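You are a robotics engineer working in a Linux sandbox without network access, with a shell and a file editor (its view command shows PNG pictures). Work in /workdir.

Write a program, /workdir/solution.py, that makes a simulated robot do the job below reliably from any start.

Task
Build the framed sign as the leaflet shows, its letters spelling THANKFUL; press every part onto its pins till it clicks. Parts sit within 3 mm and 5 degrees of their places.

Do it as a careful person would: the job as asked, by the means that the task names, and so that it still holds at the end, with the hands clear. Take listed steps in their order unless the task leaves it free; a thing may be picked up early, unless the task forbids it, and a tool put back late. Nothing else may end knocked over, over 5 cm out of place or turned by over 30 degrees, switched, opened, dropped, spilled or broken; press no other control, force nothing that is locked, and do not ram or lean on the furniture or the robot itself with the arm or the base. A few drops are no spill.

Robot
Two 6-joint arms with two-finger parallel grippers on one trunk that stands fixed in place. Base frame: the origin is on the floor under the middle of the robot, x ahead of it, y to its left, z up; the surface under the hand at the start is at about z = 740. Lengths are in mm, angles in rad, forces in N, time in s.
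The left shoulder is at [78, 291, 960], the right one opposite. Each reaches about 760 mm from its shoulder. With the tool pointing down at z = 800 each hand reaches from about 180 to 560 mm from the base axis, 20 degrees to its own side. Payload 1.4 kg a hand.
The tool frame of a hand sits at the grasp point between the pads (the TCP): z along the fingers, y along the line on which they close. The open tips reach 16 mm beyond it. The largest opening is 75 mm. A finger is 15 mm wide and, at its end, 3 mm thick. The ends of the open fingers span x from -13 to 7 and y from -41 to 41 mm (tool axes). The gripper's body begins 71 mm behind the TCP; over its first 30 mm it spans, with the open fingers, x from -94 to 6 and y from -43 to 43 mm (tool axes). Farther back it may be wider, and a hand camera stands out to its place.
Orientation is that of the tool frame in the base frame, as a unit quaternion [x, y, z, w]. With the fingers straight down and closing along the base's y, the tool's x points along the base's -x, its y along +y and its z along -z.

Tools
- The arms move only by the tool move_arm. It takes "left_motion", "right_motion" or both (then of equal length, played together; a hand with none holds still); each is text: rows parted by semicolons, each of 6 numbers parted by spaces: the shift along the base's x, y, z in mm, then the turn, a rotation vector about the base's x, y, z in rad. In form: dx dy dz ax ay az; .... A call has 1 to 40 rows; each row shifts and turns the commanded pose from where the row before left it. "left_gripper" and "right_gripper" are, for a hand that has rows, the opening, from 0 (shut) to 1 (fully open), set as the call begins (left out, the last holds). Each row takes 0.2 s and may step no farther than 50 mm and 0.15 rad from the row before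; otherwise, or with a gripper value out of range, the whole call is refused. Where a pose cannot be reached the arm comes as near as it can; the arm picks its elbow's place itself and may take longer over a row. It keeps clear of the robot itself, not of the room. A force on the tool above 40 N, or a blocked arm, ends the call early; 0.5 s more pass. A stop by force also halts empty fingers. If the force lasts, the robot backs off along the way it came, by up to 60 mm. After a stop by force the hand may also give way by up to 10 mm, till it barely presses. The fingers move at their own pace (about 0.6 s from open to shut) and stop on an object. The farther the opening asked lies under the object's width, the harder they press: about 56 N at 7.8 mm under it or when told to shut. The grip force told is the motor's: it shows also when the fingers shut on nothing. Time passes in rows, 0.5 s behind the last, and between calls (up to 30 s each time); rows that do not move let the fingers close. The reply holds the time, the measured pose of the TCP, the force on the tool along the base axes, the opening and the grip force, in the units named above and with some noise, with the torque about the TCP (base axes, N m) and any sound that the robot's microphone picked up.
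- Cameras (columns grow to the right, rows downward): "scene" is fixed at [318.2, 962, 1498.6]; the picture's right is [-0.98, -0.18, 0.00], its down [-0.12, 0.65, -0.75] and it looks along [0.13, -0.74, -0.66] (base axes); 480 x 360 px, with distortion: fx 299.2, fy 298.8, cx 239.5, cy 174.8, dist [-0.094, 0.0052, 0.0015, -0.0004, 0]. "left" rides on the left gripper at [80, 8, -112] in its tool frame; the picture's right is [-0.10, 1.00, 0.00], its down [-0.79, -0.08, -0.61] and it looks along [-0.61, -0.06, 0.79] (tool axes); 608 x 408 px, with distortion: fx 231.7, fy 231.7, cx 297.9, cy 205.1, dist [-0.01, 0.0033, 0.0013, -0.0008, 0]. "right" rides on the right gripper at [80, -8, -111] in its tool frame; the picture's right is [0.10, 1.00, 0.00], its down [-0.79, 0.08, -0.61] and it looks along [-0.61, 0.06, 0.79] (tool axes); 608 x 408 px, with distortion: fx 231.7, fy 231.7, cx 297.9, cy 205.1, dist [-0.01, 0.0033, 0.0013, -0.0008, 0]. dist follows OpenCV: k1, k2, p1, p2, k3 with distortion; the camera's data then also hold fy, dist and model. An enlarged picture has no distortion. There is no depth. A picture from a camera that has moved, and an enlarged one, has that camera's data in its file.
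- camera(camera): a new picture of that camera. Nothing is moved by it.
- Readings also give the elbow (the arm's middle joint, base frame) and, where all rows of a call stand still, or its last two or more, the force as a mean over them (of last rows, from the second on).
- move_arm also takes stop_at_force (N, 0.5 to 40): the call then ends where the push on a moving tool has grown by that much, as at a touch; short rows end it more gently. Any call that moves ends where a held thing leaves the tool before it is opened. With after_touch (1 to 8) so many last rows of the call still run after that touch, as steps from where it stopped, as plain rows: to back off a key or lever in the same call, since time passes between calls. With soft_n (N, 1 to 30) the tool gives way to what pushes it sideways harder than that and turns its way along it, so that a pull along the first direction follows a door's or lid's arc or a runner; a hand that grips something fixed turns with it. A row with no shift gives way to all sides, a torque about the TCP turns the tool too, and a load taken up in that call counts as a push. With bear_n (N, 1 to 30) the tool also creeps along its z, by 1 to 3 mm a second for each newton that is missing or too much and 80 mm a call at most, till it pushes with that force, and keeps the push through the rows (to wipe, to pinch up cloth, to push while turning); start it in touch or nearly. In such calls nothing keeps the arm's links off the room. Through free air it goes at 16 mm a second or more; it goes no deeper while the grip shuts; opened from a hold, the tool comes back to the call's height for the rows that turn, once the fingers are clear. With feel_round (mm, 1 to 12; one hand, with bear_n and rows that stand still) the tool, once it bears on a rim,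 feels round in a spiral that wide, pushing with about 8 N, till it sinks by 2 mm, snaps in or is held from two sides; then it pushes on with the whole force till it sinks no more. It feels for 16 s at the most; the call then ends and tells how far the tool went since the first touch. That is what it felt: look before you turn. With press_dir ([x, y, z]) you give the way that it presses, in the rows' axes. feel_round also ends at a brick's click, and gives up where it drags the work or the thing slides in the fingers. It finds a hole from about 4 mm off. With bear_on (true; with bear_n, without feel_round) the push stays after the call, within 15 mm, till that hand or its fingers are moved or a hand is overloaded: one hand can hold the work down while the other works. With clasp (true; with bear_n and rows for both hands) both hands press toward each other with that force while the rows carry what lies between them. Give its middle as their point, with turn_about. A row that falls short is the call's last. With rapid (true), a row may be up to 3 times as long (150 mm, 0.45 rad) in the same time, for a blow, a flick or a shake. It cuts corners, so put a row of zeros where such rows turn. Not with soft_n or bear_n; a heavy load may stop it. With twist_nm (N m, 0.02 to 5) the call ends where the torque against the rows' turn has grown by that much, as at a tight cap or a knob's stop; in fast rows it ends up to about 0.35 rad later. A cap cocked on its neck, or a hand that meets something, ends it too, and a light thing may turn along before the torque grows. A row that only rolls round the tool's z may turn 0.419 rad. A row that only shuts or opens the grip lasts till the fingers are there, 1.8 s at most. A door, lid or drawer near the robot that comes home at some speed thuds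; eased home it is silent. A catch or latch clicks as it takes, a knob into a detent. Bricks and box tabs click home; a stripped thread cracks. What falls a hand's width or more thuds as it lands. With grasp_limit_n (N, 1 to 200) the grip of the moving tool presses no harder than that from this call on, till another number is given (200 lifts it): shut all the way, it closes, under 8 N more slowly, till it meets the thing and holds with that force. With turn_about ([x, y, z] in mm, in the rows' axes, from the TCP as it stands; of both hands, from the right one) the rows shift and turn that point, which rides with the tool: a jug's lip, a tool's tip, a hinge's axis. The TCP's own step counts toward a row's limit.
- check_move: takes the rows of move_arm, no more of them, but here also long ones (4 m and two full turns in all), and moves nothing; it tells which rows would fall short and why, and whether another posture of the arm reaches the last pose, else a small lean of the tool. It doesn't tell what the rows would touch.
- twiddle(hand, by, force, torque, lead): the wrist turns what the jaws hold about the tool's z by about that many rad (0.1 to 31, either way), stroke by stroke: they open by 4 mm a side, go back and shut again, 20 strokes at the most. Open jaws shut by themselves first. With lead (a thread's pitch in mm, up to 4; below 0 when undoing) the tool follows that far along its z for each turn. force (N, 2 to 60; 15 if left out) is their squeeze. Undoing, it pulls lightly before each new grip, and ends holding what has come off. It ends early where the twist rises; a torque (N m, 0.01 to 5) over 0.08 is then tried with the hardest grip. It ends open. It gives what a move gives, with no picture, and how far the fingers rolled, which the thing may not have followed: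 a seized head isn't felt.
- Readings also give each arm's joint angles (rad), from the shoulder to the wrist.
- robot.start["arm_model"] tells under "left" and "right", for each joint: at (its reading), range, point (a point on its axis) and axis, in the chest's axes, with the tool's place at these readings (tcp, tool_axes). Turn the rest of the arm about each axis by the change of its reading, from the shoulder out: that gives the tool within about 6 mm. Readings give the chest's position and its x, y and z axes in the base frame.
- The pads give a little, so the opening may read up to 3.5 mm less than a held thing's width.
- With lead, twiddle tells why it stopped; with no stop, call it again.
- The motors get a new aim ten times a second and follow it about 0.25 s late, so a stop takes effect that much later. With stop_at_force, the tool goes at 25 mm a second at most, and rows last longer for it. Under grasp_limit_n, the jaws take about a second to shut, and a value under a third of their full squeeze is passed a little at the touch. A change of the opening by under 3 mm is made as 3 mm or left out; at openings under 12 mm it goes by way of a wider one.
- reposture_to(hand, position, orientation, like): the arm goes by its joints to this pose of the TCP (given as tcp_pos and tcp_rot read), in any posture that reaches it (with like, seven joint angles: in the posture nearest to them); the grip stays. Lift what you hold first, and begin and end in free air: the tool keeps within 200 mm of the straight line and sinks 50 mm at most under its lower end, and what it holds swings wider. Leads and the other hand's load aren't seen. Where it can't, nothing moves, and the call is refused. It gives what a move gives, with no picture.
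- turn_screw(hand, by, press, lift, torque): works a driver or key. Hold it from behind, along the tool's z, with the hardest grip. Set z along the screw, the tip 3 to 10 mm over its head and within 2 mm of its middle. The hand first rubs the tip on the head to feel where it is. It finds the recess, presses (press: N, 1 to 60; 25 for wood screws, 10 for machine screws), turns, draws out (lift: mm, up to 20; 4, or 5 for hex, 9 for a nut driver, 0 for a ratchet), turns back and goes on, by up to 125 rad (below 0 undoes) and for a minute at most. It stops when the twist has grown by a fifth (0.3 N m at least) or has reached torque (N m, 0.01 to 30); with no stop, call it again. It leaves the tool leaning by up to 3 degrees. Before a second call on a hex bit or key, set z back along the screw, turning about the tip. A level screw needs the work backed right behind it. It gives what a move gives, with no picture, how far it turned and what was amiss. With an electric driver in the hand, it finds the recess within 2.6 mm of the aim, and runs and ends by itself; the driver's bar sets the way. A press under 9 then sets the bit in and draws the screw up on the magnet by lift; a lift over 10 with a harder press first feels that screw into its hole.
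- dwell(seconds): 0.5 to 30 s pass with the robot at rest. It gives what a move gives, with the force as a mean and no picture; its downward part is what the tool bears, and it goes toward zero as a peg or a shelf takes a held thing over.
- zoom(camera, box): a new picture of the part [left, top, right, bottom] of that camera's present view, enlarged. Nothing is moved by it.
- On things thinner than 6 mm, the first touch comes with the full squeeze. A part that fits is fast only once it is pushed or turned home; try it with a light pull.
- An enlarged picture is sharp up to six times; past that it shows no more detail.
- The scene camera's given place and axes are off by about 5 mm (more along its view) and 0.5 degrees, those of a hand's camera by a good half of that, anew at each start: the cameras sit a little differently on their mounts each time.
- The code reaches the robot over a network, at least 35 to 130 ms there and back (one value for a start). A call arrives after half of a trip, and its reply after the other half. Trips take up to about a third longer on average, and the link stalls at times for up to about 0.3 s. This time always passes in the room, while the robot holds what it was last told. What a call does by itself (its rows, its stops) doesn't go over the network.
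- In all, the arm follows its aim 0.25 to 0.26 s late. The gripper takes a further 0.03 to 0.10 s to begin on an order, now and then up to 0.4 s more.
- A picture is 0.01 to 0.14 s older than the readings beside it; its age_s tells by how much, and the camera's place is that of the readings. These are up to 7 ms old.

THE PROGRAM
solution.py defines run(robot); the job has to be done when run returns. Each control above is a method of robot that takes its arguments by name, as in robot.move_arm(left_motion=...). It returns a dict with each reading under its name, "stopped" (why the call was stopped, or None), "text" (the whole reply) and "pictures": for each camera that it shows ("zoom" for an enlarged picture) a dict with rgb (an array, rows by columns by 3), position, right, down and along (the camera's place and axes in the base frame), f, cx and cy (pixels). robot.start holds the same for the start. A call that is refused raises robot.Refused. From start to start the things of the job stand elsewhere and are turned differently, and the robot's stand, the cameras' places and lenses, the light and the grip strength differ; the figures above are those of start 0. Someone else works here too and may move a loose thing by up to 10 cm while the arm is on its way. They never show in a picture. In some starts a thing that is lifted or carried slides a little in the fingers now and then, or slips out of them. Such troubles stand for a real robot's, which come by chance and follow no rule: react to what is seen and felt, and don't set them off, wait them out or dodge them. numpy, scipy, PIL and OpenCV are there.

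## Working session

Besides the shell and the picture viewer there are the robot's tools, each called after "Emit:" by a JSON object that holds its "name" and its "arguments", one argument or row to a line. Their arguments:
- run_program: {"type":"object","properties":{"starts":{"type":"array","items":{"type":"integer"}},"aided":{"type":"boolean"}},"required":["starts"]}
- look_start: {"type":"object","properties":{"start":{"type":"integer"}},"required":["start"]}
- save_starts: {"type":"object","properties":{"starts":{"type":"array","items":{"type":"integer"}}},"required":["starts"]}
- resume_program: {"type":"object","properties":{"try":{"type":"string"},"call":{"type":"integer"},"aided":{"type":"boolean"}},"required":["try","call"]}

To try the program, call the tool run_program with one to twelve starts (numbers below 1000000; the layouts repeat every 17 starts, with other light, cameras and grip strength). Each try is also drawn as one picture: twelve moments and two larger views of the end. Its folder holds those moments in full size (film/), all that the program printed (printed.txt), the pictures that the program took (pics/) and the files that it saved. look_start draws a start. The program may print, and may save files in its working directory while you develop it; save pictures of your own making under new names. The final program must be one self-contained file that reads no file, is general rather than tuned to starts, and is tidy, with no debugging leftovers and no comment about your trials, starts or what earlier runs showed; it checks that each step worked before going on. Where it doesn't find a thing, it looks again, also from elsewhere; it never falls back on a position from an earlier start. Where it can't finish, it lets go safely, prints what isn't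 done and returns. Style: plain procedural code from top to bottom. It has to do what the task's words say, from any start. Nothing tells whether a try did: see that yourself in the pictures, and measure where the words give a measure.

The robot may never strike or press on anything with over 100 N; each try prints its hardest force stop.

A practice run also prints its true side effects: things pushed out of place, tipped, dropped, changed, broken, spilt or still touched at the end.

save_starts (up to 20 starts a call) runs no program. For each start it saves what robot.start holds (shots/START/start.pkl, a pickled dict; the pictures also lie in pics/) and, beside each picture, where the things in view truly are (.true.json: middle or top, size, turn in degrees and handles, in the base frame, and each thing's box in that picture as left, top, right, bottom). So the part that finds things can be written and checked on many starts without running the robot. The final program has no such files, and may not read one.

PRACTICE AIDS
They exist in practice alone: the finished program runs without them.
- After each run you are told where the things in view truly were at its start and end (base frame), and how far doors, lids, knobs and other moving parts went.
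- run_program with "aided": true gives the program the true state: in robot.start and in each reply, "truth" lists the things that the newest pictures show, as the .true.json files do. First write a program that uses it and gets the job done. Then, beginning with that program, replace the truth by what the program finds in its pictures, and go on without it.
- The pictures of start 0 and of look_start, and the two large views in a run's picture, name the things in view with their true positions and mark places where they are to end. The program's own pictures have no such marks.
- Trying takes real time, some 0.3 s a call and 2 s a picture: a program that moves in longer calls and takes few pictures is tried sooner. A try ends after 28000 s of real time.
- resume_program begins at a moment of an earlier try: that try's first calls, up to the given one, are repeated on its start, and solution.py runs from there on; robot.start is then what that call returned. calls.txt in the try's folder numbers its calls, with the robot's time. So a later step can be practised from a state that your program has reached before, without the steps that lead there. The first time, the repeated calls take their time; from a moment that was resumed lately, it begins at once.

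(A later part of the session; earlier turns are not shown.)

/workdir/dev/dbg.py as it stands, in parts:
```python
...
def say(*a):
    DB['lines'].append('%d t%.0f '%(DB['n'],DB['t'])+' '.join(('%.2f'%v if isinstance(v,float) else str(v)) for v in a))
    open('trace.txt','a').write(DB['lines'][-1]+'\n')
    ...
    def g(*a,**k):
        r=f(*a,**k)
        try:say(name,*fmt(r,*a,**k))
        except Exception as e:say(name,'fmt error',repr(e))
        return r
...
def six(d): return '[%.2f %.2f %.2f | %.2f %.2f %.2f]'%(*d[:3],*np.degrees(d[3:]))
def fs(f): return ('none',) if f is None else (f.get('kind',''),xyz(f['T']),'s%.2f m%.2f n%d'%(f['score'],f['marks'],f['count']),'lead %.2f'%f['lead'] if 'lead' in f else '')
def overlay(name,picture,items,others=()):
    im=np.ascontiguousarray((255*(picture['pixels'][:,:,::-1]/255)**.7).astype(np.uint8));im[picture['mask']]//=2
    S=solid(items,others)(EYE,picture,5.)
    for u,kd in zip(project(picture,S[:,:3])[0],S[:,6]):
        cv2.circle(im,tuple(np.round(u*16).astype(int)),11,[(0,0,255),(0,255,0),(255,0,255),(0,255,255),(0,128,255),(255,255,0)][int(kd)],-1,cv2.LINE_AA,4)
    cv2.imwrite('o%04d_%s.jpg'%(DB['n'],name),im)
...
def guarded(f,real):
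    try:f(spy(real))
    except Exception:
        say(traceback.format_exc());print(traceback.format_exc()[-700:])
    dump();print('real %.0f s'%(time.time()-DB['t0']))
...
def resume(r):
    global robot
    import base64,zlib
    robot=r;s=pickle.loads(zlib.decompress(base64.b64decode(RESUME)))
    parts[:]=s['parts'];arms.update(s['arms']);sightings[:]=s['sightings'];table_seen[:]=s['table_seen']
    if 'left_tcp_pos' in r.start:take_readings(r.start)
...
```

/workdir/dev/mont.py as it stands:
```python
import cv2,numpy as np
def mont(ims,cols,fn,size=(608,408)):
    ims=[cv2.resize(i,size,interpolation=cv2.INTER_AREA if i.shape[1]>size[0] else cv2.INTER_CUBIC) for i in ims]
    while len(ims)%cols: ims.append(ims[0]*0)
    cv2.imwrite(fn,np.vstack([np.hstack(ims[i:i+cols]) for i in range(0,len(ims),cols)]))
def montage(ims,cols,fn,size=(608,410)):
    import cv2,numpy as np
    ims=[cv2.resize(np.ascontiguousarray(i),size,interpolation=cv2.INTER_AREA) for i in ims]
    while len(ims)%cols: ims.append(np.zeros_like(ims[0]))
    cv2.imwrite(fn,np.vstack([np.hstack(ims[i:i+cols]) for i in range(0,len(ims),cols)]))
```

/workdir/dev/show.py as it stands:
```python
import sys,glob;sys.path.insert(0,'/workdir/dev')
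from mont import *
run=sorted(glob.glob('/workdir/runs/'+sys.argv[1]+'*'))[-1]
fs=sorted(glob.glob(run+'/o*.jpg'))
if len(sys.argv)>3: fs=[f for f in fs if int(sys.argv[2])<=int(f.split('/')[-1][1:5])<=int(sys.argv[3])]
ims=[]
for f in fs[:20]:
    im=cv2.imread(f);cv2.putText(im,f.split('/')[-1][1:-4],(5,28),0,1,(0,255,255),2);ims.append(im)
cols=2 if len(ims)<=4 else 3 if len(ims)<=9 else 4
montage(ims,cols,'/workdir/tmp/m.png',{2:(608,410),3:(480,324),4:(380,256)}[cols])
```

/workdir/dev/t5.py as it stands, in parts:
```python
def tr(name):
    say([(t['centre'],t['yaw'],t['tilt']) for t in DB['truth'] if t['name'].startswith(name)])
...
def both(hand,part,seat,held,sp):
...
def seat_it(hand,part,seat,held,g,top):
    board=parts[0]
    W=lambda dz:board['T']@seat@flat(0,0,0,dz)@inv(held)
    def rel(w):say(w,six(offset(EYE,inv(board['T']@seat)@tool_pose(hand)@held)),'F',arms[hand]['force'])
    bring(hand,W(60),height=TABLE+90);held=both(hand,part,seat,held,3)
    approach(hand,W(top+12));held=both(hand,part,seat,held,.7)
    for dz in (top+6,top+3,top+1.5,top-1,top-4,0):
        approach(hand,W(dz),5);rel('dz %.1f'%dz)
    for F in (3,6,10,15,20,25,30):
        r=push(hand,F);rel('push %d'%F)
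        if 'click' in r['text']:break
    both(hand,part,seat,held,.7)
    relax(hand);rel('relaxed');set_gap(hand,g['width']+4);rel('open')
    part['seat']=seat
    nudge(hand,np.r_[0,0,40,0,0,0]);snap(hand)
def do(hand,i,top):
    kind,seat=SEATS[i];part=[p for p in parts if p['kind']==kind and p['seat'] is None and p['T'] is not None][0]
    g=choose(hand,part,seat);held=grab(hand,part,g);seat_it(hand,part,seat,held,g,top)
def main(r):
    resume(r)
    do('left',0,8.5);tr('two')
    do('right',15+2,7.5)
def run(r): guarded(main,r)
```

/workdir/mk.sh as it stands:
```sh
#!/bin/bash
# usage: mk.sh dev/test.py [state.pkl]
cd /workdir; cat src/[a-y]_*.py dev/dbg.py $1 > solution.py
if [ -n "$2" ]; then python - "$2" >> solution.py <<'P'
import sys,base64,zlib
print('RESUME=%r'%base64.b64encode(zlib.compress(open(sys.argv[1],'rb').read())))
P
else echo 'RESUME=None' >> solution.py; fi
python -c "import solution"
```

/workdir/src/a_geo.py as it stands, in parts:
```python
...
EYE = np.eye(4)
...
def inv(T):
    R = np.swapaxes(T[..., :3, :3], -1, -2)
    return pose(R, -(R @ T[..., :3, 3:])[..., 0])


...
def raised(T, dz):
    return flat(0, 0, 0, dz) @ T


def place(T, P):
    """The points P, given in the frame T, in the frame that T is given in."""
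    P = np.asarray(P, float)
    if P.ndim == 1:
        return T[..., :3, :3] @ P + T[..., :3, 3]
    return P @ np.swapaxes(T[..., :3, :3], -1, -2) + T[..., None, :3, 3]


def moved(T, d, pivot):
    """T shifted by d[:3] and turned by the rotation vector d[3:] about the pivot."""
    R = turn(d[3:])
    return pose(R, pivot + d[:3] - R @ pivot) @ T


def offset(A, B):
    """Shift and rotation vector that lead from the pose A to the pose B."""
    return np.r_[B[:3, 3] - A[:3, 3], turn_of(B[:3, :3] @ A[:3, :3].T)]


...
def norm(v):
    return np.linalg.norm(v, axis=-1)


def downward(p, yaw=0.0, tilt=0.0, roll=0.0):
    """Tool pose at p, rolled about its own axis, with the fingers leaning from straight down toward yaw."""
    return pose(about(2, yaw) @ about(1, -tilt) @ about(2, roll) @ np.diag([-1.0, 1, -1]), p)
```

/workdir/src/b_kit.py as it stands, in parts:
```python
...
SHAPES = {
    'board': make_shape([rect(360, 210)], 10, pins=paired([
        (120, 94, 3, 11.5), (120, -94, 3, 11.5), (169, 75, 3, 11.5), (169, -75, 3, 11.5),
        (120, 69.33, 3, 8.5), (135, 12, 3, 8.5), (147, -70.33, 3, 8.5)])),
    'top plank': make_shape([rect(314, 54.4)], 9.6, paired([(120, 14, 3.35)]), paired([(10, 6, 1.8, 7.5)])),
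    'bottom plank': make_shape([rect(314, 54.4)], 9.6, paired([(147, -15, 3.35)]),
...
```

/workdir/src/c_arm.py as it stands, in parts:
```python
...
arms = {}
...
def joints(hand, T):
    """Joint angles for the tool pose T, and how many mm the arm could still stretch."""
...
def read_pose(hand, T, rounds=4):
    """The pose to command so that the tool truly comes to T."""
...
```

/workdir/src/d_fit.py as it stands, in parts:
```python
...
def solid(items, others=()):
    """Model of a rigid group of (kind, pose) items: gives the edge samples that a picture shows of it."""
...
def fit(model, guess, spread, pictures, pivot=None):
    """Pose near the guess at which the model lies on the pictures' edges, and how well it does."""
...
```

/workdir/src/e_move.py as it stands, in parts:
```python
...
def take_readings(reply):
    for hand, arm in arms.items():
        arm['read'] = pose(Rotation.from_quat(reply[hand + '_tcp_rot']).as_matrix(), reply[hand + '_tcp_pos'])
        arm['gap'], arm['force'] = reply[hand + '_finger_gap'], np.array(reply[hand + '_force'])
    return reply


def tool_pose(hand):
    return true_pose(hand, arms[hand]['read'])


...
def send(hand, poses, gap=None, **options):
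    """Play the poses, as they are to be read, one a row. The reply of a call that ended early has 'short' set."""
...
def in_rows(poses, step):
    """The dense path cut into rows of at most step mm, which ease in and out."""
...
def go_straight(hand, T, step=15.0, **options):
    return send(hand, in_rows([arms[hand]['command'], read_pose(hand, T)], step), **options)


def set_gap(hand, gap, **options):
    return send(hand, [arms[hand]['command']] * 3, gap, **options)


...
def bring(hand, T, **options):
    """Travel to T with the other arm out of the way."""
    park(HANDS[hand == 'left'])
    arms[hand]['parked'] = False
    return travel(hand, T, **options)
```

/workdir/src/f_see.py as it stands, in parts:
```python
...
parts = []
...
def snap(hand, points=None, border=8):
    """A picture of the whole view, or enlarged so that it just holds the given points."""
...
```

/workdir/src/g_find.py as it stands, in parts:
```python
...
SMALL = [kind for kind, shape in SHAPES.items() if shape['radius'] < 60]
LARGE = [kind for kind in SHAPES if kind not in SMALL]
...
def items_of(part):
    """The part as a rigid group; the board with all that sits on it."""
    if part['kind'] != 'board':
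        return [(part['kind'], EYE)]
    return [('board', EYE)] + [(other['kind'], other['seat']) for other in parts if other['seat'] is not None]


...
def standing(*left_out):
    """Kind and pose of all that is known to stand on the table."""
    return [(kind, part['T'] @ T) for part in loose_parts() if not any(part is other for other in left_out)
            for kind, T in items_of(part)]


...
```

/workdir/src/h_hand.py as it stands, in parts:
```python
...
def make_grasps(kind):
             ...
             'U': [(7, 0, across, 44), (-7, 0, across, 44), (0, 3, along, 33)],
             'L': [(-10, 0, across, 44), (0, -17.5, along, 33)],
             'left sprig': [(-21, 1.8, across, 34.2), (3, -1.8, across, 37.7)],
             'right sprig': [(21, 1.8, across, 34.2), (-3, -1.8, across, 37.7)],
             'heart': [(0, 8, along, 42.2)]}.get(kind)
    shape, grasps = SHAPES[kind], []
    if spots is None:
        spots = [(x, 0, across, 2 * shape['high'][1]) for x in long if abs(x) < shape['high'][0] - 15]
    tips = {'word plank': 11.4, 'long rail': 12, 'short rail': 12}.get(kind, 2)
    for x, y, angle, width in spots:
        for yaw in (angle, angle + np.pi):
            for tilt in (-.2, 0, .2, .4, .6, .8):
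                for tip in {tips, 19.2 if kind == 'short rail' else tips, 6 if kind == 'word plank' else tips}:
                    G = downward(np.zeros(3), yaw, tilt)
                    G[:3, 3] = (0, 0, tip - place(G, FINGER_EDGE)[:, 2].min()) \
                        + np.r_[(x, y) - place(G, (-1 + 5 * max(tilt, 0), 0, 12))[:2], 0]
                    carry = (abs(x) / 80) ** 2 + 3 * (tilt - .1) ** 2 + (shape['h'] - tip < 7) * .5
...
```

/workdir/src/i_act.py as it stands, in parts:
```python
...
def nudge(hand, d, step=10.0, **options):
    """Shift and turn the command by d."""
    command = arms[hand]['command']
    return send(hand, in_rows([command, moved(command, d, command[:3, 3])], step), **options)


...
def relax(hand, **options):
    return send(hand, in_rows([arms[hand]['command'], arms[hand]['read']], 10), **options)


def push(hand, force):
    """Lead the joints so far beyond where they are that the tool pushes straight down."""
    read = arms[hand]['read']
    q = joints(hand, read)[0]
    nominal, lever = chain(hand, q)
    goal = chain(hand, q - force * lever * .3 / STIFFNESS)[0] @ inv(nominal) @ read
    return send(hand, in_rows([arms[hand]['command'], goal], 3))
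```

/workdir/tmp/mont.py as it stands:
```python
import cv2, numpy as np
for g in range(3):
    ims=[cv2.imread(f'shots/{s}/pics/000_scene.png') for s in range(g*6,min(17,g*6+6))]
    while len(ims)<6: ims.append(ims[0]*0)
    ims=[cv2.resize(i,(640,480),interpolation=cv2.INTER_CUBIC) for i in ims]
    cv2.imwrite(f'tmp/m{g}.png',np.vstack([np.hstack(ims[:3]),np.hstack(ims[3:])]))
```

```bash
cd /workdir && cut -c1-220 runs/016_start0/trace.txt; python dev/show.py 016
```

```text
0 t0 choose top plank 0.04 (-2.4 0.0 19.1 180.0d)
2 t111 hover true (548.2 328.5 805.3 83.2d) lag [-0.00 2.76 1.22 | 0.13 -0.12 0.67] F [-3.6 -0.7 -0.1] gap 67.6
4 t111  (548.2 323.5 740.3 -97.4d) s1.00 m1.00 n443  [0.05 0.22 0.14 0.   0.   0.  ]
7 t113  (548.4 322.3 740.1 -97.6d) s1.00 m1.00 n614  [0.04 0.21 0.1  0.   0.   0.  ]
8 t114 miss [-0.35 -0.59 0.49 | -0.08 0.28 -0.19]
9 t115 miss [1.01 -0.76 -0.02 | -0.07 -0.27 -0.14]
10 t117 shut true (548.2 324.2 758.0 82.2d) lag [-1.23 0.25 1.32 | -0.08 0.20 0.12] F [-3.6  0.2  1.2] gap 53.6
11 t118 lifted true (548.1 324.8 790.3 82.4d) lag [-0.66 0.13 -3.85 | 0.01 0.38 -0.04] F [-1.3  1.  -1.2] gap 53.6
13 t118 held  (547.7 322.9 772.8 -97.6d) s1.00 m1.00 n438  [0.08 0.48 1.52 | 0.05 -0.11 0.05] [0.13 0.45 0.16 0.   0.01 0.  ]
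16 t122 held  (356.3 80.8 809.2 -0.9d) s1.00 m1.00 n274  [0.07 -0.27 -0.26 | -0.04 -0.14 -0.01] [0.35 0.12 0.19 0.47 0.16 0.05]
16 t122 board  (358.3 24.1 739.1 -0.8d) s0.98 m0.70 n188  [1.17 -1.69 -0.84 | 0.10 -0.13 -0.14] [0.97 0.22 0.6  0.27 0.16 0.12]
16 t122 rel [-2.60 1.50 60.08 | -0.18 0.28 -0.04]
19 t124 held  (360.7 79.6 770.3 -0.8d) s1.00 m1.00 n276  [0.33 -0.26 0.25 | -0.02 -0.03 0.05] [0.35 0.12 0.18 0.46 0.15 0.05]
19 t124 board  (358.2 24.0 738.5 -0.8d) s0.95 m0.52 n194  [-0.04 -0.13 -0.56 | 0.03 0.04 -0.01] [0.61 0.12 0.25 0.11 0.09 0.08]
19 t124 rel [1.75 0.39 21.68 | -0.02 -0.25 0.04]
20 t126 dz 14.5 [0.75 0.20 14.53 | -0.01 -0.37 -0.08] F [-0.8  0.9 -0.2]
21 t126 dz 11.5 [-0.14 0.63 11.04 | 0.11 0.19 0.06] F [-2.3  1.2 -0.8]
22 t127 dz 10.0 [0.06 0.37 9.91 | 0.21 0.30 0.19] F [-1.5  1.5  0.2]
23 t128 dz 7.5 [0.07 -0.74 7.80 | -0.24 -0.13 0.02] F [ 0.7 -0.2 -0.3]
24 t129 dz 4.5 [0.21 -0.33 4.68 | -0.24 -0.13 0.02] F [-0.7  0.   0.4]
25 t130 dz 0.0 [0.41 -0.09 1.48 | 0.22 -0.04 -0.04] F [-1.2  1.4  4.8]
26 t130 push 3 [0.63 0.32 1.48 | 0.21 -0.04 0.07] F [ 1.8 -0.7  9.2]
27 t131 push 6 [0.73 0.62 1.18 | 0.21 -0.04 0.07] F [-3.4  2.2  8.1]
28 t132 push 10 [0.44 1.02 0.68 | 0.21 -0.04 0.07] F [ 1.8 -1.7 15.9]
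29 t133 push 15 [-0.25 1.32 -0.84 | 0.21 -0.04 0.07] F [ 0.2 -0.6 18.8]
30 t134 push 20 [-2.16 3.03 -2.48 | 0.32 0.07 0.20] F [ 0.2 -1.1 25.6]
31 t136 push 25 [-4.39 4.34 -5.76 | 0.44 0.29 0.22] F [ 1.9 -3.2 29.6]
32 t137 push 30 [-4.97 5.10 -7.21 | 0.67 0.28 0.24] F [ 1.4 -3.  38.8]
34 t137 held  (353.9 84.8 741.4 -0.6d) s1.00 m1.00 n290  [-0.26 0.31 -0.04 | 0.03 0.92 -0.01] [0.35 0.12 0.18 0.46 0.14 0.04]
34 t137 board  (358.1 26.2 739.2 -1.0d) s0.63 m0.00 n134  [0.04 2.20 0.79 | 0.03 0.05 -0.12] [0.7  0.24 0.57 0.12 0.12 0.09]
34 t137 rel [-5.24 3.18 -8.04 | 0.66 1.15 0.35]
35 t138 relaxed [-0.16 -0.95 -1.32 | -0.08 -0.87 0.27] F [-0.5 -1.2 17.1]
36 t140 open [0.14 -2.47 -1.14 | -0.53 -0.85 0.21] F [-1.6 -1.6 16.3]
37 t142    >> heard: snap
38 t142 [([358.0, 82.0, 759.0], -1.0, 0)]
38 t142 choose heart 0.04 (-0.0 5.6 19.1 -90.0d)
40 t149 hover true (351.1 -556.3 804.8 45.7d) lag [-1.23 0.70 0.73 | 0.18 -0.13 0.57] F [-1.   0.5  0.4] gap 56.2
41 t149  (354.5 -553.7 739.8 135.0d) s0.97 m1.00 n223  [0.13 0.17 0.31 0.   0.   0.  ]
43 t151  (353.9 -554.0 739.8 134.9d) s0.94 m1.00 n269  [0.09 0.11 0.17 0.   0.   0.  ]
44 t152 miss [-0.54 0.29 0.97 | -0.15 -0.08 -0.19]
45 t153 miss [0.40 -0.63 -0.92 | 0.03 0.12 -0.10]
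46 t154 shut true (350.5 -559.1 757.7 44.8d) lag [-0.84 -0.61 0.20 | -0.06 -0.17 0.06] F [ 1.  -1.2  1.8] gap 40.7
47 t156 lifted true (348.5 -558.4 792.5 44.8d) lag [-1.35 -0.48 -1.36 | 0.10 0.27 -0.12] F [ 0.2  0.8 -1.4] gap 40.7
48 t156 held  (352.3 -554.1 774.8 134.9d) s0.98 m0.98 n222  [-0.16 0.37 1.35 | 0.15 -0.30 0.15] [0.13 0.16 0.26 0.   0.   0.  ]
51 t164 held  (357.0 80.9 822.0 -0.8d) s0.98 m0.97 n210  [-0.80 0.13 -0.35 | -0.04 -0.01 0.03] [0.09 0.34 0.39 0.39 0.36 0.31]
51 t164 board  (356.0 26.8 739.4 -0.7d) s0.97 m0.82 n767  [-2.35 0.65 0.16 | -0.00 0.07 0.26] [0.12 0.09 0.18 0.1  0.08 0.05]
51 t164 rel [0.25 -0.73 62.64 | 0.00 -0.20 -0.14]
54 t166 held  (358.3 81.4 779.0 -0.7d) s0.98 m1.00 n241  [0.28 0.09 0.03 | 0.03 -0.05 -0.01] [0.07 0.27 0.32 0.34 0.3  0.27]
54 t166 board  (356.1 26.6 739.2 -0.7d) s0.97 m0.79 n688  [0.08 -0.17 -0.22 | -0.03 0.02 -0.00] [0.22 0.08 0.14 0.07 0.06 0.05]
54 t166 rel [1.55 -0.25 19.85 | -0.19 -0.04 -0.03]
55 t167 dz 13.5 [0.28 -0.47 12.77 | -0.27 0.03 -0.02] F [-1.  -1.1  0.6]
56 t168 dz 10.5 [0.40 -0.38 8.99 | 0.21 0.03 0.14] F [ 1.3  2.4 -0.9]
57 t168 dz 9.0 [-1.27 -0.02 7.58 | 0.22 0.02 0.22] F [ 0.6  0.6 -0.2]
58 t169 dz 6.5 [0.09 1.66 8.92 | 0.38 -0.11 -0.12] F [-1.5 -2.8  0.3]
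59 t170 dz 3.5 [-0.07 -0.36 3.05 | -0.19 0.29 -0.16] F [-2.6 -2.4  0.2]
60 t171 dz 0.0 [-1.19 0.25 1.71 | -0.03 0.11 -0.01] F [2.1 2.8 6.5]
61 t172 push 3 [-1.39 0.25 1.91 | -0.03 0.11 -0.01] F [3.  2.4 4.7]
62 t173 push 6 [-1.56 0.06 1.21 | 0.05 0.03 -0.02] F [-0.1  0.7  7.7]
63 t174 push 10 [-1.70 -0.84 0.41 | 0.13 -0.06 0.13] F [-0.7  0.1 10.7]
64 t176    >> heard: snap
64 t176 push 15 [-1.62 -1.00 -1.62 | 0.38 -0.31 0.18] F [ 2.   2.8 17.3]
65 t177 push 20 [-3.67 -2.08 -3.99 | 0.30 -0.25 0.35] F [ 2.4  1.6 21.1]
66 t179 push 25 [-5.06 -3.25 -7.06 | 0.22 -0.16 0.28] F [ 1.8  1.9 27.8]
67 t180 push 30 [-6.61 -5.37 -11.18 | -0.02 0.23 0.33] F [ 0.9 -0.5 31.4]
69 t180 held  (350.1 77.1 747.6 -0.4d) s0.82 m0.89 n246  [-0.03 0.73 -0.34 | -0.50 0.10 -0.01] [0.1  0.3  0.35 0.42 0.35 0.31]
69 t180 board  (356.2 26.6 739.1 -0.7d) s0.10 m0.15 n743  [0.18 -0.01 -0.07 | -0.00 -0.00 0.00] [0.21 0.28 0.3  0.12 0.09 0.1 ]
69 t180 rel [-6.82 -4.64 -11.46 | -0.52 0.33 0.31]
70 t182 relaxed [-2.69 0.35 -1.19 | 1.69 -0.78 0.28] F [ 4.5  2.2 12.9]
71 t184 open [-0.67 1.49 1.15 | 2.01 -1.08 0.08] F [ 0.  -0.1  1.2]
```

View /workdir/tmp/m.png

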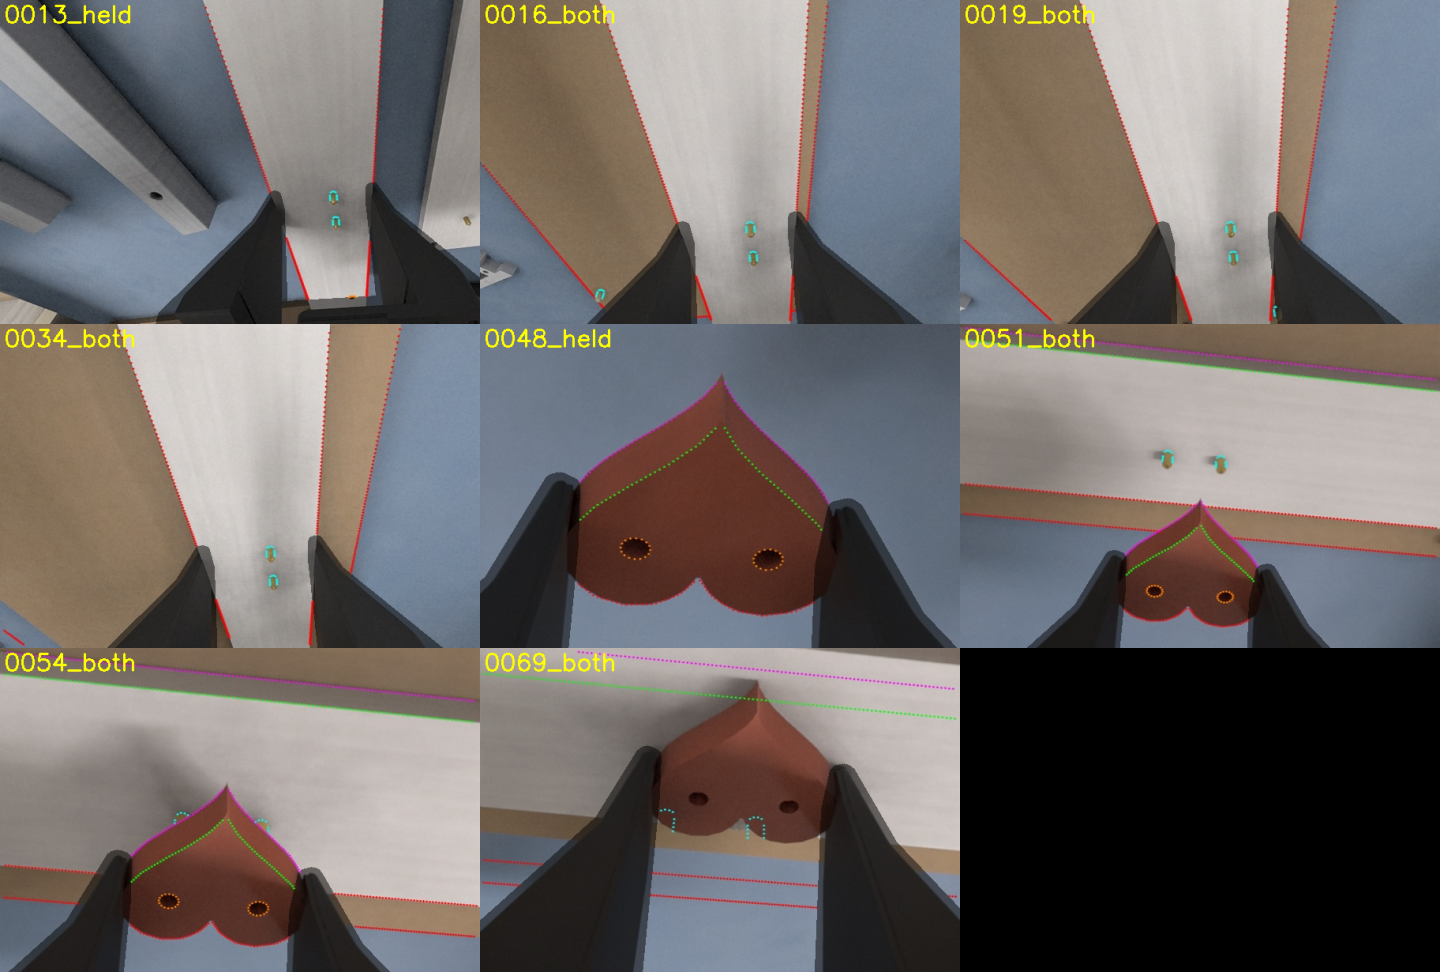

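```bash
cd /workdir && cat > dev/t6.py <<'E'
def main(r):
    resume(r);hand='right'
    T=downward((357,85,800),0.0+np.pi/2-.0,.2,0)
    bring(hand,raised(T,40),gap=40);go_straight(hand,T);R0=arms[hand]['command'].copy();q0=joints(hand,R0)[0]
    def st(w):
        a=arms[hand];say(w,'cmd',offset(R0,a['command'])[:3],'read',six(offset(R0,a['read'])),'dq',((joints(hand,a['read'])[0]-joints(hand,a['command'])[0])*1000).round(1))
    st('arr')
    for i in range(4):send(hand,[arms[hand]['command']]);st('still')
    for i in range(2):take_readings(r.dwell(seconds=3));st('dwell')
    for i in range(6):nudge(hand,np.r_[0,0,-1,0,0,0]);st('down1')
    for i in range(6):nudge(hand,np.r_[.7,0,0,0,0,0]);st('x+')
    for i in range(6):nudge(hand,np.r_[-.7,0,0,0,0,0]);st('x-')
    for i in range(5):nudge(hand,np.r_[0,.7,0,0,0,0]);st('y+')
    for i in range(5):nudge(hand,np.r_[0,-.7,0,0,0,0]);st('y-')
    for i in range(3):
        nudge(hand,np.r_[0,0,15,0,0,0]);st('up');nudge(hand,np.r_[0,0,-15,0,0,0],3);st('slow down')
def run(r): guarded(main,r)
E
./mk.sh dev/t6.py runs/012_start0/state.pkl
```

```text
(no output)
```

Emit:
{"name": "resume_program", "arguments": {
  "try": "012_start0",
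  "call": 117
}}

```text
start 0: the program ran to its end; ended at 152 s after 42 calls; force stops 0; side effects: none; picture: runs/017_start0/film.png
truly, at the start (base frame, mm): sign board middle [358.0, 26.0, 751.0], turned -1.0 degrees; two-pin plank middle [548.0, 325.0, 749.0], turned -97.0 degrees; four-pin plank middle [648.0, 372.0, 749.0], turned -93.0 degrees; word plank middle [640.0, -32.0, 753.0], turned -108.0 degrees; long frame rail middle [437.0, 464.0, 753.0], turned -86.0 degrees; long frame rail middle [309.0, 489.0, 753.0], turned 104.0 degrees; short frame rail middle [549.0, -345.0, 753.0], turned 0.0 degrees; short frame rail middle [717.0, -265.0, 753.0], turned -80.0 degrees; t-shaped letter middle [600.0, -600.0, 745.0], turned -89.0 degrees; h-shaped letter middle [380.0, -345.0, 745.0], turned 124.0 degrees; a-shaped letter middle [439.0, -165.0, 745.0], turned -146.0 degrees; n-shaped letter middle [211.0, -279.0, 745.0], turned 139.0 degrees; k-shaped letter middle [281.0, -133.0, 745.0], turned -164.0 degrees; f-shaped letter middle [323.0, -211.0, 745.0], turned 89.0 degrees; u-shaped letter middle [668.0, -470.0, 745.0], turned -36.0 degrees; l-shaped letter middle [805.0, -347.0, 745.0], turned -86.0 degrees
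truly, at the end (base frame, mm): sign board middle [358.0, 26.0, 751.0], turned -1.0 degrees; two-pin plank middle [548.0, 325.0, 749.0], turned -97.0 degrees; four-pin plank middle [648.0, 372.0, 749.0], turned -93.0 degrees; word plank middle [640.0, -32.0, 753.0], turned -108.0 degrees; long frame rail middle [437.0, 464.0, 753.0], turned -86.0 degrees; long frame rail middle [309.0, 489.0, 753.0], turned 104.0 degrees; short frame rail middle [549.0, -345.0, 753.0], turned 0.0 degrees; short frame rail middle [717.0, -265.0, 753.0], turned -80.0 degrees; n-shaped letter middle [211.0, -279.0, 745.0], turned 139.0 degrees; k-shaped letter middle [281.0, -133.0, 745.0], turned -164.0 degrees; f-shaped letter middle [323.0, -211.0, 745.0], turned 89.0 degrees; u-shaped letter middle [668.0, -470.0, 745.0], turned -36.0 degrees; l-shaped letter middle [805.0, -347.0, 745.0], turned -86.0 degrees; olive sprig middle [766.0, 340.0, 745.0], turned 106.0 degrees; olive sprig middle [272.0, -396.0, 745.0], turned -165.0 degrees
real 40 s
```

```bash
cd /workdir && cut -c1-220 runs/017_start0/trace.txt
```

```text
2 t110 arr cmd [0. 0. 0.] read [0.18 -0.84 1.77 | 0.09 0.07 -0.09] dq [-2.  -5.6  3.3  1.7  2.  -0.1]
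3 t111 still cmd [0. 0. 0.] read [0.18 -0.84 1.87 | 0.09 0.07 -0.09] dq [-2.  -5.7  3.1  2.   2.  -0.1]
4 t112 still cmd [0. 0. 0.] read [0.18 -0.84 1.87 | 0.09 0.07 -0.09] dq [-2.  -5.7  3.1  2.   2.  -0.1]
5 t113 still cmd [0. 0. 0.] read [0.18 -0.94 1.77 | 0.09 0.07 -0.09] dq [-2.1 -5.9  4.   1.4  2.  -0.2]
6 t113 still cmd [0. 0. 0.] read [0.18 -0.94 1.77 | 0.09 0.07 -0.09] dq [-2.1 -5.9  4.   1.4  2.  -0.2]
7 t117 dwell cmd [0. 0. 0.] read [0.08 -1.04 1.57 | 0.09 0.07 -0.09] dq [-2.1 -6.4  5.6  0.2  2.  -0.1]
8 t121 dwell cmd [0. 0. 0.] read [-0.02 -1.04 1.37 | 0.01 -0.01 -0.10] dq [-1.3 -6.1  6.  -0.2 -0.1  0.5]
9 t121 down1 cmd [ 0.  0. -1.] read [0.08 -0.74 0.87 | 0.09 0.07 -0.09] dq [-1.7 -5.6  3.   2.   1.9  0.2]
10 t122 down1 cmd [ 0.  0. -2.] read [0.08 -0.34 -0.13 | 0.09 0.07 -0.09] dq [-1.2 -4.2  0.2  3.3  1.8  0.7]
11 t123 down1 cmd [ 0.  0. -3.] read [-0.02 -0.14 -0.93 | 0.08 0.06 -0.01] dq [-0.7 -3.9 -1.1  4.5  1.8 -0.2]
12 t124 down1 cmd [ 0.  0. -4.] read [0.28 -0.54 -2.43 | 0.09 -0.09 -0.11] dq [-1.  -6.   4.9 -1.3 -0.4  0.9]
13 t125 down1 cmd [ 0.  0. -5.] read [-0.82 -0.44 -3.23 | 0.16 -0.02 -0.02] dq [ 0.3 -9.3 10.4 -3.8  1.3  0.9]
14 t125 down1 cmd [ 0.  0. -6.] read [-0.42 -0.84 -4.73 | 0.01 0.15 -0.08] dq [-1.1 -4.5  3.3  2.5  2.1  0.7]
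15 t126 x+ cmd [ 0.7  0.  -6. ] read [-0.42 -0.84 -4.73 | 0.01 0.15 -0.08] dq [-0.  -6.6  7.2  0.5  1.9  1.8]
16 t127 x+ cmd [ 1.4  0.  -6. ] read [0.38 -0.74 -4.73 | 0.01 -0.01 -0.10] dq [ 0.7 -7.9  9.8 -2.6 -0.5  2.5]
17 t128 x+ cmd [ 2.1  0.  -6. ] read [1.48 0.06 -4.83 | 0.09 -0.09 -0.11] dq [ 1.1 -5.9  6.5 -3.4 -0.8  3. ]
18 t129 x+ cmd [ 2.8  0.  -6. ] read [2.68 -0.04 -4.53 | 0.17 -0.17 -0.12] dq [ 0.3 -7.5  8.4 -5.5 -1.   2.3]
19 t129 x+ cmd [ 3.5  0.  -6. ] read [2.78 -0.04 -4.53 | 0.17 -0.17 -0.12] dq [ 1.3 -9.3 11.9 -7.3 -1.1  3.3]
20 t130 x+ cmd [ 4.2  0.  -6. ] read [4.98 0.76 -4.33 | 0.41 -0.25 -0.13] dq [-0.7 -7.   6.7 -8.5  0.6  1.8]
21 t131 x- cmd [ 3.5  0.  -6. ] read [4.08 0.16 -5.13 | 0.17 -0.17 -0.12] dq [-0.6 -3.9  3.9 -4.5 -0.8  1.5]
22 t132 x- cmd [ 2.8  0.  -6. ] read [3.08 0.36 -5.53 | 0.08 -0.10 -0.03] dq [ 0.2 -1.1  0.2 -1.5 -0.6  0.6]
23 t133 x- cmd [ 2.1  0.  -6. ] read [1.58 -0.24 -6.43 | 0.00 -0.02 -0.02] dq [ 0.6 -2.2  6.  -4.2 -0.4  0.9]
24 t134 x- cmd [ 1.4  0.  -6. ] read [1.58 -0.24 -6.43 | 0.00 -0.02 -0.02] dq [-0.5 -0.1  2.  -2.2 -0.2 -0.2]
25 t134 x- cmd [ 0.7  0.  -6. ] read [0.28 -1.14 -7.13 | -0.16 0.12 0.16] dq [-0.7  0.1  4.3 -0.4  0.6 -3.5]
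26 t135 x- cmd [ 0.  0. -6.] read [-0.92 -1.24 -7.63 | -0.16 0.12 0.16] dq [-0.  -1.   8.5 -3.6  0.5 -2.8]
27 t136 y+ cmd [ 0.   0.7 -6. ] read [0.08 -0.24 -6.83 | 0.02 -0.05 0.22] dq [-1.1 -2.8  8.7 -5.9  0.3 -5. ]
28 t137 y+ cmd [ 0.   1.4 -6. ] read [0.48 0.86 -6.23 | 0.26 -0.13 0.21] dq [ -1.7  -5.8  12.1 -10.4   1.9  -5.2]
29 t138 y+ cmd [ 0.   2.1 -6. ] read [0.58 2.56 -5.33 | 0.34 -0.21 0.20] dq [-0.6 -5.3  7.5 -8.5  1.3 -3.9]
30 t138 y+ cmd [ 0.   2.8 -6. ] read [0.58 2.66 -5.33 | 0.34 -0.21 0.20] dq [ -1.3  -7.6  11.8 -10.5   1.5  -4.6]
31 t139 y+ cmd [ 0.   3.5 -6. ] read [0.98 3.56 -4.93 | 0.42 -0.31 0.35] dq [ -1.5  -8.6  12.2 -11.5   1.5  -7.5]
32 t140 y- cmd [ 0.   2.8 -6. ] read [0.88 3.66 -4.83 | 0.42 -0.31 0.35] dq [-0.4 -6.   6.8 -9.   1.3 -6.4]
33 t141 y- cmd [ 0.   2.1 -6. ] read [0.58 1.46 -6.33 | 0.26 -0.13 0.21] dq [ -2.   -5.8  12.5 -10.8   1.9  -5.5]
34 t142 y- cmd [ 0.   1.4 -6. ] read [0.08 0.66 -6.73 | 0.02 -0.05 0.22] dq [-0.8 -2.2  7.2 -5.   0.3 -4.7]
35 t142 y- cmd [ 0.   0.7 -6. ] read [-0.82 0.26 -7.33 | -0.07 0.02 0.31] dq [ 1.  -0.6  6.5 -4.   0.3 -4.5]
36 t143 y- cmd [ 0.  0. -6.] read [0.18 0.46 -6.23 | 0.02 -0.05 0.22] dq [ 0.5  1.9 -2.6  0.5  0.1 -3.4]
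37 t144 up cmd [0. 0. 9.] read [-0.32 0.46 6.57 | -0.15 0.11 0.24] dq [ 1.1  7.7 -4.6  0.6  0.5 -3.1]
38 t146 slow down cmd [ 0.  0. -6.] read [-0.12 0.26 -4.63 | 0.02 -0.05 0.22] dq [ 0.7 -1.9 -2.1  3.7  0.  -3.2]
39 t147 up cmd [0. 0. 9.] read [-0.82 0.16 6.87 | -0.15 0.10 0.32] dq [ 1.7  4.7 -0.3 -0.6  0.5 -4. ]
40 t149 slow down cmd [ 0.  0. -6.] read [0.28 -0.54 -3.53 | -0.08 0.04 0.15] dq [-1.  -2.6 -5.2  9.9  0.4 -3.7]
41 t150 up cmd [0. 0. 9.] read [0.08 -0.34 7.27 | -0.15 0.11 0.24] dq [-0.5  5.  -2.4  1.4  0.8 -4.7]
42 t152 slow down cmd [ 0.  0. -6.] read [-0.32 0.56 -3.73 | 0.02 -0.05 0.22] dq [ 1.4 -2.5 -4.5  6.7 -0.1 -2.5]
```

```bash
cd /workdir && sed -i "s/.get(kind, 2)$/.get(kind, 3)/" src/h_hand.py && python - <<'E'
s=open('/workdir/dev/t5.py').read()
a=s.index("    for dz in (top+6,top+3");b=s.index("def do(")
s=s[:a]+'''    line_up(hand,W(top+2));rel('lined')
    nudge(hand,np.r_[0,0,-top-2,0,0,0],3);rel('down')
    both(hand,part,seat,held,.7)
    if MODE=='release':
        relax(hand);rel('relaxed');set_gap(hand,g['width']+6);rel('open')
        nudge(hand,np.r_[0,0,30,0,0,0]);check(hand,part,seat)
        p=place(board['T']@seat,(30*(part['kind'] in LARGE),0,SHAPES[part['kind']]['h']));T=tool_pose(hand);T[:3,3]=p-T[:3,:3]@(4,0,16.5)
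        go_straight(hand,raised(T,25),gap=0);set_gap(hand,0);line_up(hand,raised(T,4));nudge(hand,np.r_[0,0,-3,0,0,0],3)
        for F in (2,4,6,8,11,14,18,22,26):
            r=push(hand,F);say('push',F,six(offset(T,tool_pose(hand))),arms[hand]['force'])
            if 'snap' in r['text']:break
        relax(hand);relax(hand)
    else:
        for F in (3,6,9,12,16,20,24):
            r=push(hand,F);rel('push %d'%F)
            if 'snap' in r['text']:break
        go_straight(hand,W(0));rel('relaxed');set_gap(hand,g['width']+6);rel('open')
    nudge(hand,np.r_[0,0,30,0,0,0]);check(hand,part,seat)
    part['seat']=seat
def check(hand,part,seat):
    board=parts[0];kind=part['kind'];S=board['T']@seat;tool=tool_pose(hand);box=SHAPES[kind]['box']*1.
    if kind in SMALL:pics=[snap(hand,place(S,box*1.6))]
    else:pics=[snap(hand,place(tool,[(x,y,50) for x in (-60,85) for y in (-55,55)]))]
    pics.append(snap(hand))
    fb=fit(solid(items_of(board),standing(board)+[(kind,S)]),board['T'],[1,1,1,.003,.003,.003],pics,S[:3,3])
    fh=fit(solid([(kind,EYE)],[(k,fb['T']@T) for k,T in items_of(board)]),fb['T']@seat,[.5,.5,2,.01,.01,.005],pics)
    say('CHECK',*fs(fb),*fs(fh),six(offset(EYE,inv(fb['T']@seat)@fh['T'])),fh['error']*(1,1,1,57,57,57))
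    overlay('check',pics[0],[(k,fb['T']@T) for k,T in items_of(board)]+[(kind,fh['T'])])
def line_up(hand,T,tolerance=.6,reach=20):
    trim=np.zeros(6)
    for _ in range(5):
        goal=read_pose(hand,moved(T,trim,T[:3,3]));above=raised(goal,5)
        send(hand,in_rows([arms[hand]['command'],above],10)+in_rows([above,goal],2.6))
        miss=offset(tool_pose(hand),T);say('   line',six(miss))
        if norm(miss[:2])+reach*abs(miss[5])<tolerance and abs(miss[2])<1.5:break
        trim+=.75*miss
'''+s[b:]
s=s.replace("""    do('left',0,8.5);tr('two')
    do('right',15+2,7.5)""","""    global MODE
    MODE='release'
    do('left',0,8.5);tr('two')
    do('right',15+2,7.5)
    MODE='push'
    do('left',3,11.5)""")
open('/workdir/dev/t5.py','w').write(s)
E
./mk.sh dev/t5.py runs/012_start0/state.pkl
```

```text
(no output)
```

Emit:
{"name": "resume_program", "arguments": {
  "try": "012_start0",
  "call": 117,
  "aided": true
}}

```text
start 0: the program ran to its end; ended at 231 s after 122 calls; force stops 0; side effects: none; picture: runs/018_start0/film.png
truly, at the start (base frame, mm): sign board middle [358.0, 26.0, 751.0], turned -1.0 degrees; two-pin plank middle [548.0, 325.0, 749.0], turned -97.0 degrees; four-pin plank middle [648.0, 372.0, 749.0], turned -93.0 degrees; word plank middle [640.0, -32.0, 753.0], turned -108.0 degrees; long frame rail middle [437.0, 464.0, 753.0], turned -86.0 degrees; long frame rail middle [309.0, 489.0, 753.0], turned 104.0 degrees; short frame rail middle [549.0, -345.0, 753.0], turned 0.0 degrees; short frame rail middle [717.0, -265.0, 753.0], turned -80.0 degrees; t-shaped letter middle [600.0, -600.0, 745.0], turned -89.0 degrees; h-shaped letter middle [380.0, -345.0, 745.0], turned 124.0 degrees; a-shaped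 letter middle [439.0, -165.0, 745.0], turned -146.0 degrees; n-shaped letter middle [211.0, -279.0, 745.0], turned 139.0 degrees; k-shaped letter middle [281.0, -133.0, 745.0], turned -164.0 degrees; f-shaped letter middle [323.0, -211.0, 745.0], turned 89.0 degrees; u-shaped letter middle [668.0, -470.0, 745.0], turned -36.0 degrees; l-shaped letter middle [805.0, -347.0, 745.0], turned -86.0 degrees
truly, at the end (base frame, mm): sign board middle [358.0, 26.0, 751.0], turned -1.0 degrees; two-pin plank middle [359.0, 81.0, 759.0], turned -1.0 degrees; four-pin plank middle [648.0, 372.0, 749.0], turned -93.0 degrees; word plank middle [640.0, -32.0, 753.0], turned -108.0 degrees; long frame rail middle [437.0, 464.0, 753.0], turned -86.0 degrees; long frame rail middle [359.0, 120.0, 764.0], turned 0.0 degrees; short frame rail middle [549.0, -345.0, 753.0], turned 0.0 degrees; short frame rail middle [717.0, -265.0, 753.0], turned -80.0 degrees; t-shaped letter middle [600.0, -600.0, 745.0], turned -89.0 degrees; h-shaped letter middle [380.0, -345.0, 745.0], turned 124.0 degrees; a-shaped letter middle [439.0, -165.0, 745.0], turned -146.0 degrees; n-shaped letter middle [211.0, -279.0, 745.0], turned 139.0 degrees; f-shaped letter middle [323.0, -211.0, 745.0], turned 89.0 degrees; u-shaped letter middle [668.0, -470.0, 745.0], turned -36.0 degrees; l-shaped letter middle [805.0, -347.0, 745.0], turned -86.0 degrees; olive sprig middle [766.0, 340.0, 745.0], turned 106.0 degrees
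real 208 s
```

```bash
cd /workdir && grep -v ' held \| board \|hover\|miss' runs/018_start0/trace.txt | cut -c1-220; rm runs/018_start0/o*both* runs/018_start0/o*held*; python dev/show.py 018
```

```text
0 t0 choose top plank 0.54 (-2.4 0.0 20.1 180.0d)
4 t111  (548.2 322.4 740.3 -97.6d) s1.00 m1.00 n441  [0.05 0.22 0.14 0.   0.   0.  ]
7 t113  (548.7 322.5 741.0 -97.6d) s1.00 m1.00 n567  [0.04 0.23 0.1  0.   0.   0.  ]
10 t117 shut true (550.0 323.6 759.7 82.2d) lag [-0.34 0.07 0.45 | -0.13 -0.14 0.36] F [-2.8  0.  -0.5] gap 53.6
11 t118 lifted true (548.3 324.6 792.4 82.4d) lag [-0.81 -0.30 -3.57 | -0.13 0.30 -0.03] F [ 0.7 -1.  -1.5] gap 53.6
16 t122 rel [-2.21 0.40 60.15 | -0.05 0.21 -0.15]
19 t124 rel [0.96 -0.65 21.32 | -0.15 0.06 0.02]
20 t126    line [0.62 0.48 0.06 | 0.14 -0.06 0.10]
21 t127    line [0.21 0.08 -0.35 | 0.15 -0.06 -0.02]
21 t127 lined [-0.22 -0.13 10.85 | -0.15 0.06 0.02] F [ 0.   0.2 -0.4]
22 t129 down [0.39 0.15 1.58 | -0.04 0.05 0.03] F [-1.  -0.4  3.9]
24 t129 rel [0.23 0.44 2.10 | -0.07 -0.04 0.03]
25 t130 relaxed [0.13 0.15 2.15 | -0.16 -0.07 -0.11] F [ 1.3 -1.3  3. ]
26 t131 open [-0.72 0.85 1.63 | -0.16 0.15 0.01] F [-0.5  1.4  0. ]
29 t133 CHECK  (358.7 24.8 739.2 -0.7d) s0.98 m0.72 n188   (359.6 80.5 751.4 -0.7d) s1.00 m1.00 n348  [0.22 0.40 2.05 | -0.01 0.02 -0.02] [0.3  0.06 0.19 0.47 0.13 0.05]
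32 t137    line [-1.01 -1.12 -1.29 | -0.17 0.31 -0.24]
33 t138    line [0.59 -0.52 -0.26 | -0.19 0.19 -0.13]
34 t140    line [-0.03 0.47 0.40 | 0.14 -0.17 -0.21]
36 t142 push 2 [-0.16 0.15 2.64 | -0.38 -0.04 0.18] [ 0.7 -1.5  8.4]
37 t142 push 4 [-0.06 0.45 2.65 | -0.38 -0.16 0.18] [ 1.  -1.2  8.5]
38 t143 push 6 [-0.26 0.56 2.17 | -0.50 -0.26 0.16] [-1.2 -0.2 10.1]
39 t144 push 8 [-0.46 0.46 2.17 | -0.50 -0.26 0.16] [ 2.3 -0.8 13.7]
40 t145 push 11 [-0.65 0.66 1.66 | -0.50 -0.15 0.17] [-0.9  1.3 15.4]
41 t146    >> heard: snap
41 t146 push 14 [-0.63 0.67 0.48 | -0.63 -0.25 0.27] [ 0.7 -0.9 17.7]
46 t149 CHECK  (358.9 24.7 739.3 -0.7d) s0.95 m0.68 n275   (359.8 80.1 750.2 -0.7d) s1.00 m1.00 n247  [0.16 0.08 0.81 | 0.04 -0.07 -0.01] [0.23 0.07 0.24 0.49 0.28 0.06]
46 t149 [([359.0, 81.0, 759.0], -1.0, 0)]
46 t149 choose heart 0.54 (-0.0 5.6 20.1 -90.0d)
49 t156  (354.6 -554.0 740.0 135.0d) s0.98 m1.00 n222  [0.14 0.17 0.31 0.   0.   0.  ]
51 t158  (354.4 -553.8 739.9 134.9d) s0.94 m1.00 n269  [0.09 0.11 0.17 0.   0.   0.  ]
54 t161 shut true (350.2 -557.9 759.4 44.8d) lag [-0.33 0.29 1.04 | 0.15 -0.08 -0.04] F [-0.4  0.7  0.9] gap 40.3
55 t163 lifted true (349.9 -556.8 793.9 44.9d) lag [-0.49 1.03 -1.04 | -0.07 0.09 -0.01] F [-0.8  1.3 -0.5] gap 40.3
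59 t171 rel [2.31 -0.53 60.01 | 0.56 -0.31 -0.04]
62 t173 rel [0.41 -2.05 18.85 | -0.18 0.22 0.02]
63 t174    line [-0.11 -0.17 -1.52 | 0.17 -0.03 -0.25]
64 t176    line [-0.01 -0.46 -0.70 | 0.01 -0.03 -0.25]
64 t176 lined [0.02 0.45 10.20 | -0.01 0.03 0.25] F [-0.3  0.3  0.8]
65 t177 down [-0.50 0.12 0.55 | -0.25 0.27 0.28] F [0.  0.6 2.6]
67 t177 rel [-0.15 -0.37 1.93 | 0.01 0.29 0.12]
68 t178 relaxed [-0.03 -0.41 2.23 | -0.10 0.23 0.15] F [1.1 1.4 0.1]
69 t180 open [-0.45 -0.54 1.74 | -0.18 0.31 0.16] F [-0.2  0.  -0.2]
72 t181 CHECK  (355.8 27.1 740.9 -0.5d) s0.82 m0.79 n783   (356.1 82.1 762.0 -0.5d) s0.96 m0.95 n259  [-0.15 -0.15 1.53 | 0.17 -0.07 0.02] [0.07 0.26 0.34 0.35 0.32 0.19]
75 t186    line [0.64 -1.06 -2.37 | -0.08 0.09 -0.15]
76 t187    line [-0.15 0.25 -0.59 | -0.00 0.00 -0.16]
78 t189 push 2 [-0.24 -0.37 3.08 | 0.17 -0.16 0.06] [1.4 1.9 5.1]
79 t190 push 4 [-0.73 0.03 2.88 | 0.08 -0.09 0.15] [2.8 2.6 5.4]
80 t190 push 6 [-0.43 -0.77 2.10 | 0.00 -0.00 0.16] [-2.2 -2.1  6.5]
81 t191 push 8 [-0.92 -0.58 1.71 | -0.08 -0.10 0.32] [ 0.8  0.6 10.4]
82 t192 push 11 [-1.60 -0.69 0.52 | -0.24 0.04 0.50] [-1.1 -1.  12.4]
83 t193    >> heard: snap
83 t193 push 14 [-1.51 -1.11 -0.79 | -0.00 -0.05 0.65] [ 0.5  2.8 16.3]
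88 t197 CHECK  (357.0 25.9 740.8 -0.7d) s0.83 m0.80 n775   (357.6 81.1 760.8 -0.6d) s0.97 m1.00 n254  [-0.10 -0.02 0.44 | 0.06 -0.08 0.04] [0.07 0.26 0.35 0.35 0.31 0.19]
88 t197 choose long rail 0.04 (-2.4 0.0 29.1 180.0d)
92 t205  (310.3 491.5 739.7 103.2d) s0.98 m1.00 n386  [0.22 0.81 0.23 0.   0.01 0.  ]
95 t206  (309.8 491.6 739.4 103.4d) s0.92 m0.81 n439  [0.12 0.48 0.16 0.   0.   0.  ]
98 t210 shut true (310.8 489.7 768.2 -76.4d) lag [0.80 0.04 -0.24 | 0.26 -0.03 0.16] F [0.  0.4 1.7] gap 21.3
99 t211 lifted true (309.8 488.3 801.4 -76.6d) lag [-0.50 -1.10 -2.06 | 0.03 0.10 -0.02] F [ 0.  -0.5 -1.9] gap 21.3
104 t216 rel [-3.91 2.80 58.55 | -0.13 -0.27 0.66]
107 t218 rel [0.50 -0.10 25.16 | -0.21 -0.06 -0.03]
108 t219    line [0.43 -0.62 0.06 | 0.10 -0.16 -0.10]
109 t221    line [-0.36 -0.23 0.74 | 0.12 0.18 -0.10]
109 t221 lined [0.45 0.18 12.77 | -0.12 -0.18 0.10] F [-0.3 -0.5  0. ]
110 t222 down [0.04 -0.51 2.08 | -0.10 -0.06 -0.02] F [-0.1  1.2  5.1]
112 t222 rel [0.43 -0.01 1.47 | -0.14 -0.45 0.01]
113 t224 push 3 [0.19 0.28 2.12 | -0.20 -0.17 0.14] F [ 1.9 -1.1  6.1]
114 t224 push 6 [0.30 0.79 1.50 | -0.19 0.06 0.14] F [-1.1  1.5  9.4]
115 t225 push 9 [0.32 1.50 1.00 | -0.20 0.05 0.25] F [ 1.5 -0.8 13.5]
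116 t226 push 12 [-0.02 1.64 0.51 | -0.32 0.17 0.36] F [-2.7  0.8 16.6]
117 t227    >> heard: snap
117 t227 push 16 [-0.51 1.69 -0.85 | -0.19 0.40 0.26] F [-3.6  1.7 21.8]
118 t228 relaxed [-0.21 -0.07 1.01 | -0.29 0.06 0.01] F [ 2.8 -1.   4.4]
119 t229 open [-0.01 0.44 -0.83 | -0.09 -0.06 0.27] F [ 2.2 -0.4  1.6]
122 t231 CHECK  (358.7 23.8 738.8 -0.9d) s0.97 m0.92 n382   (360.2 118.0 748.9 -0.8d) s1.00 m1.00 n294  [0.02 0.31 -0.43 | -0.16 -0.43 0.06] [0.49 0.22 0.41 0.51 0.24 0.05]
```

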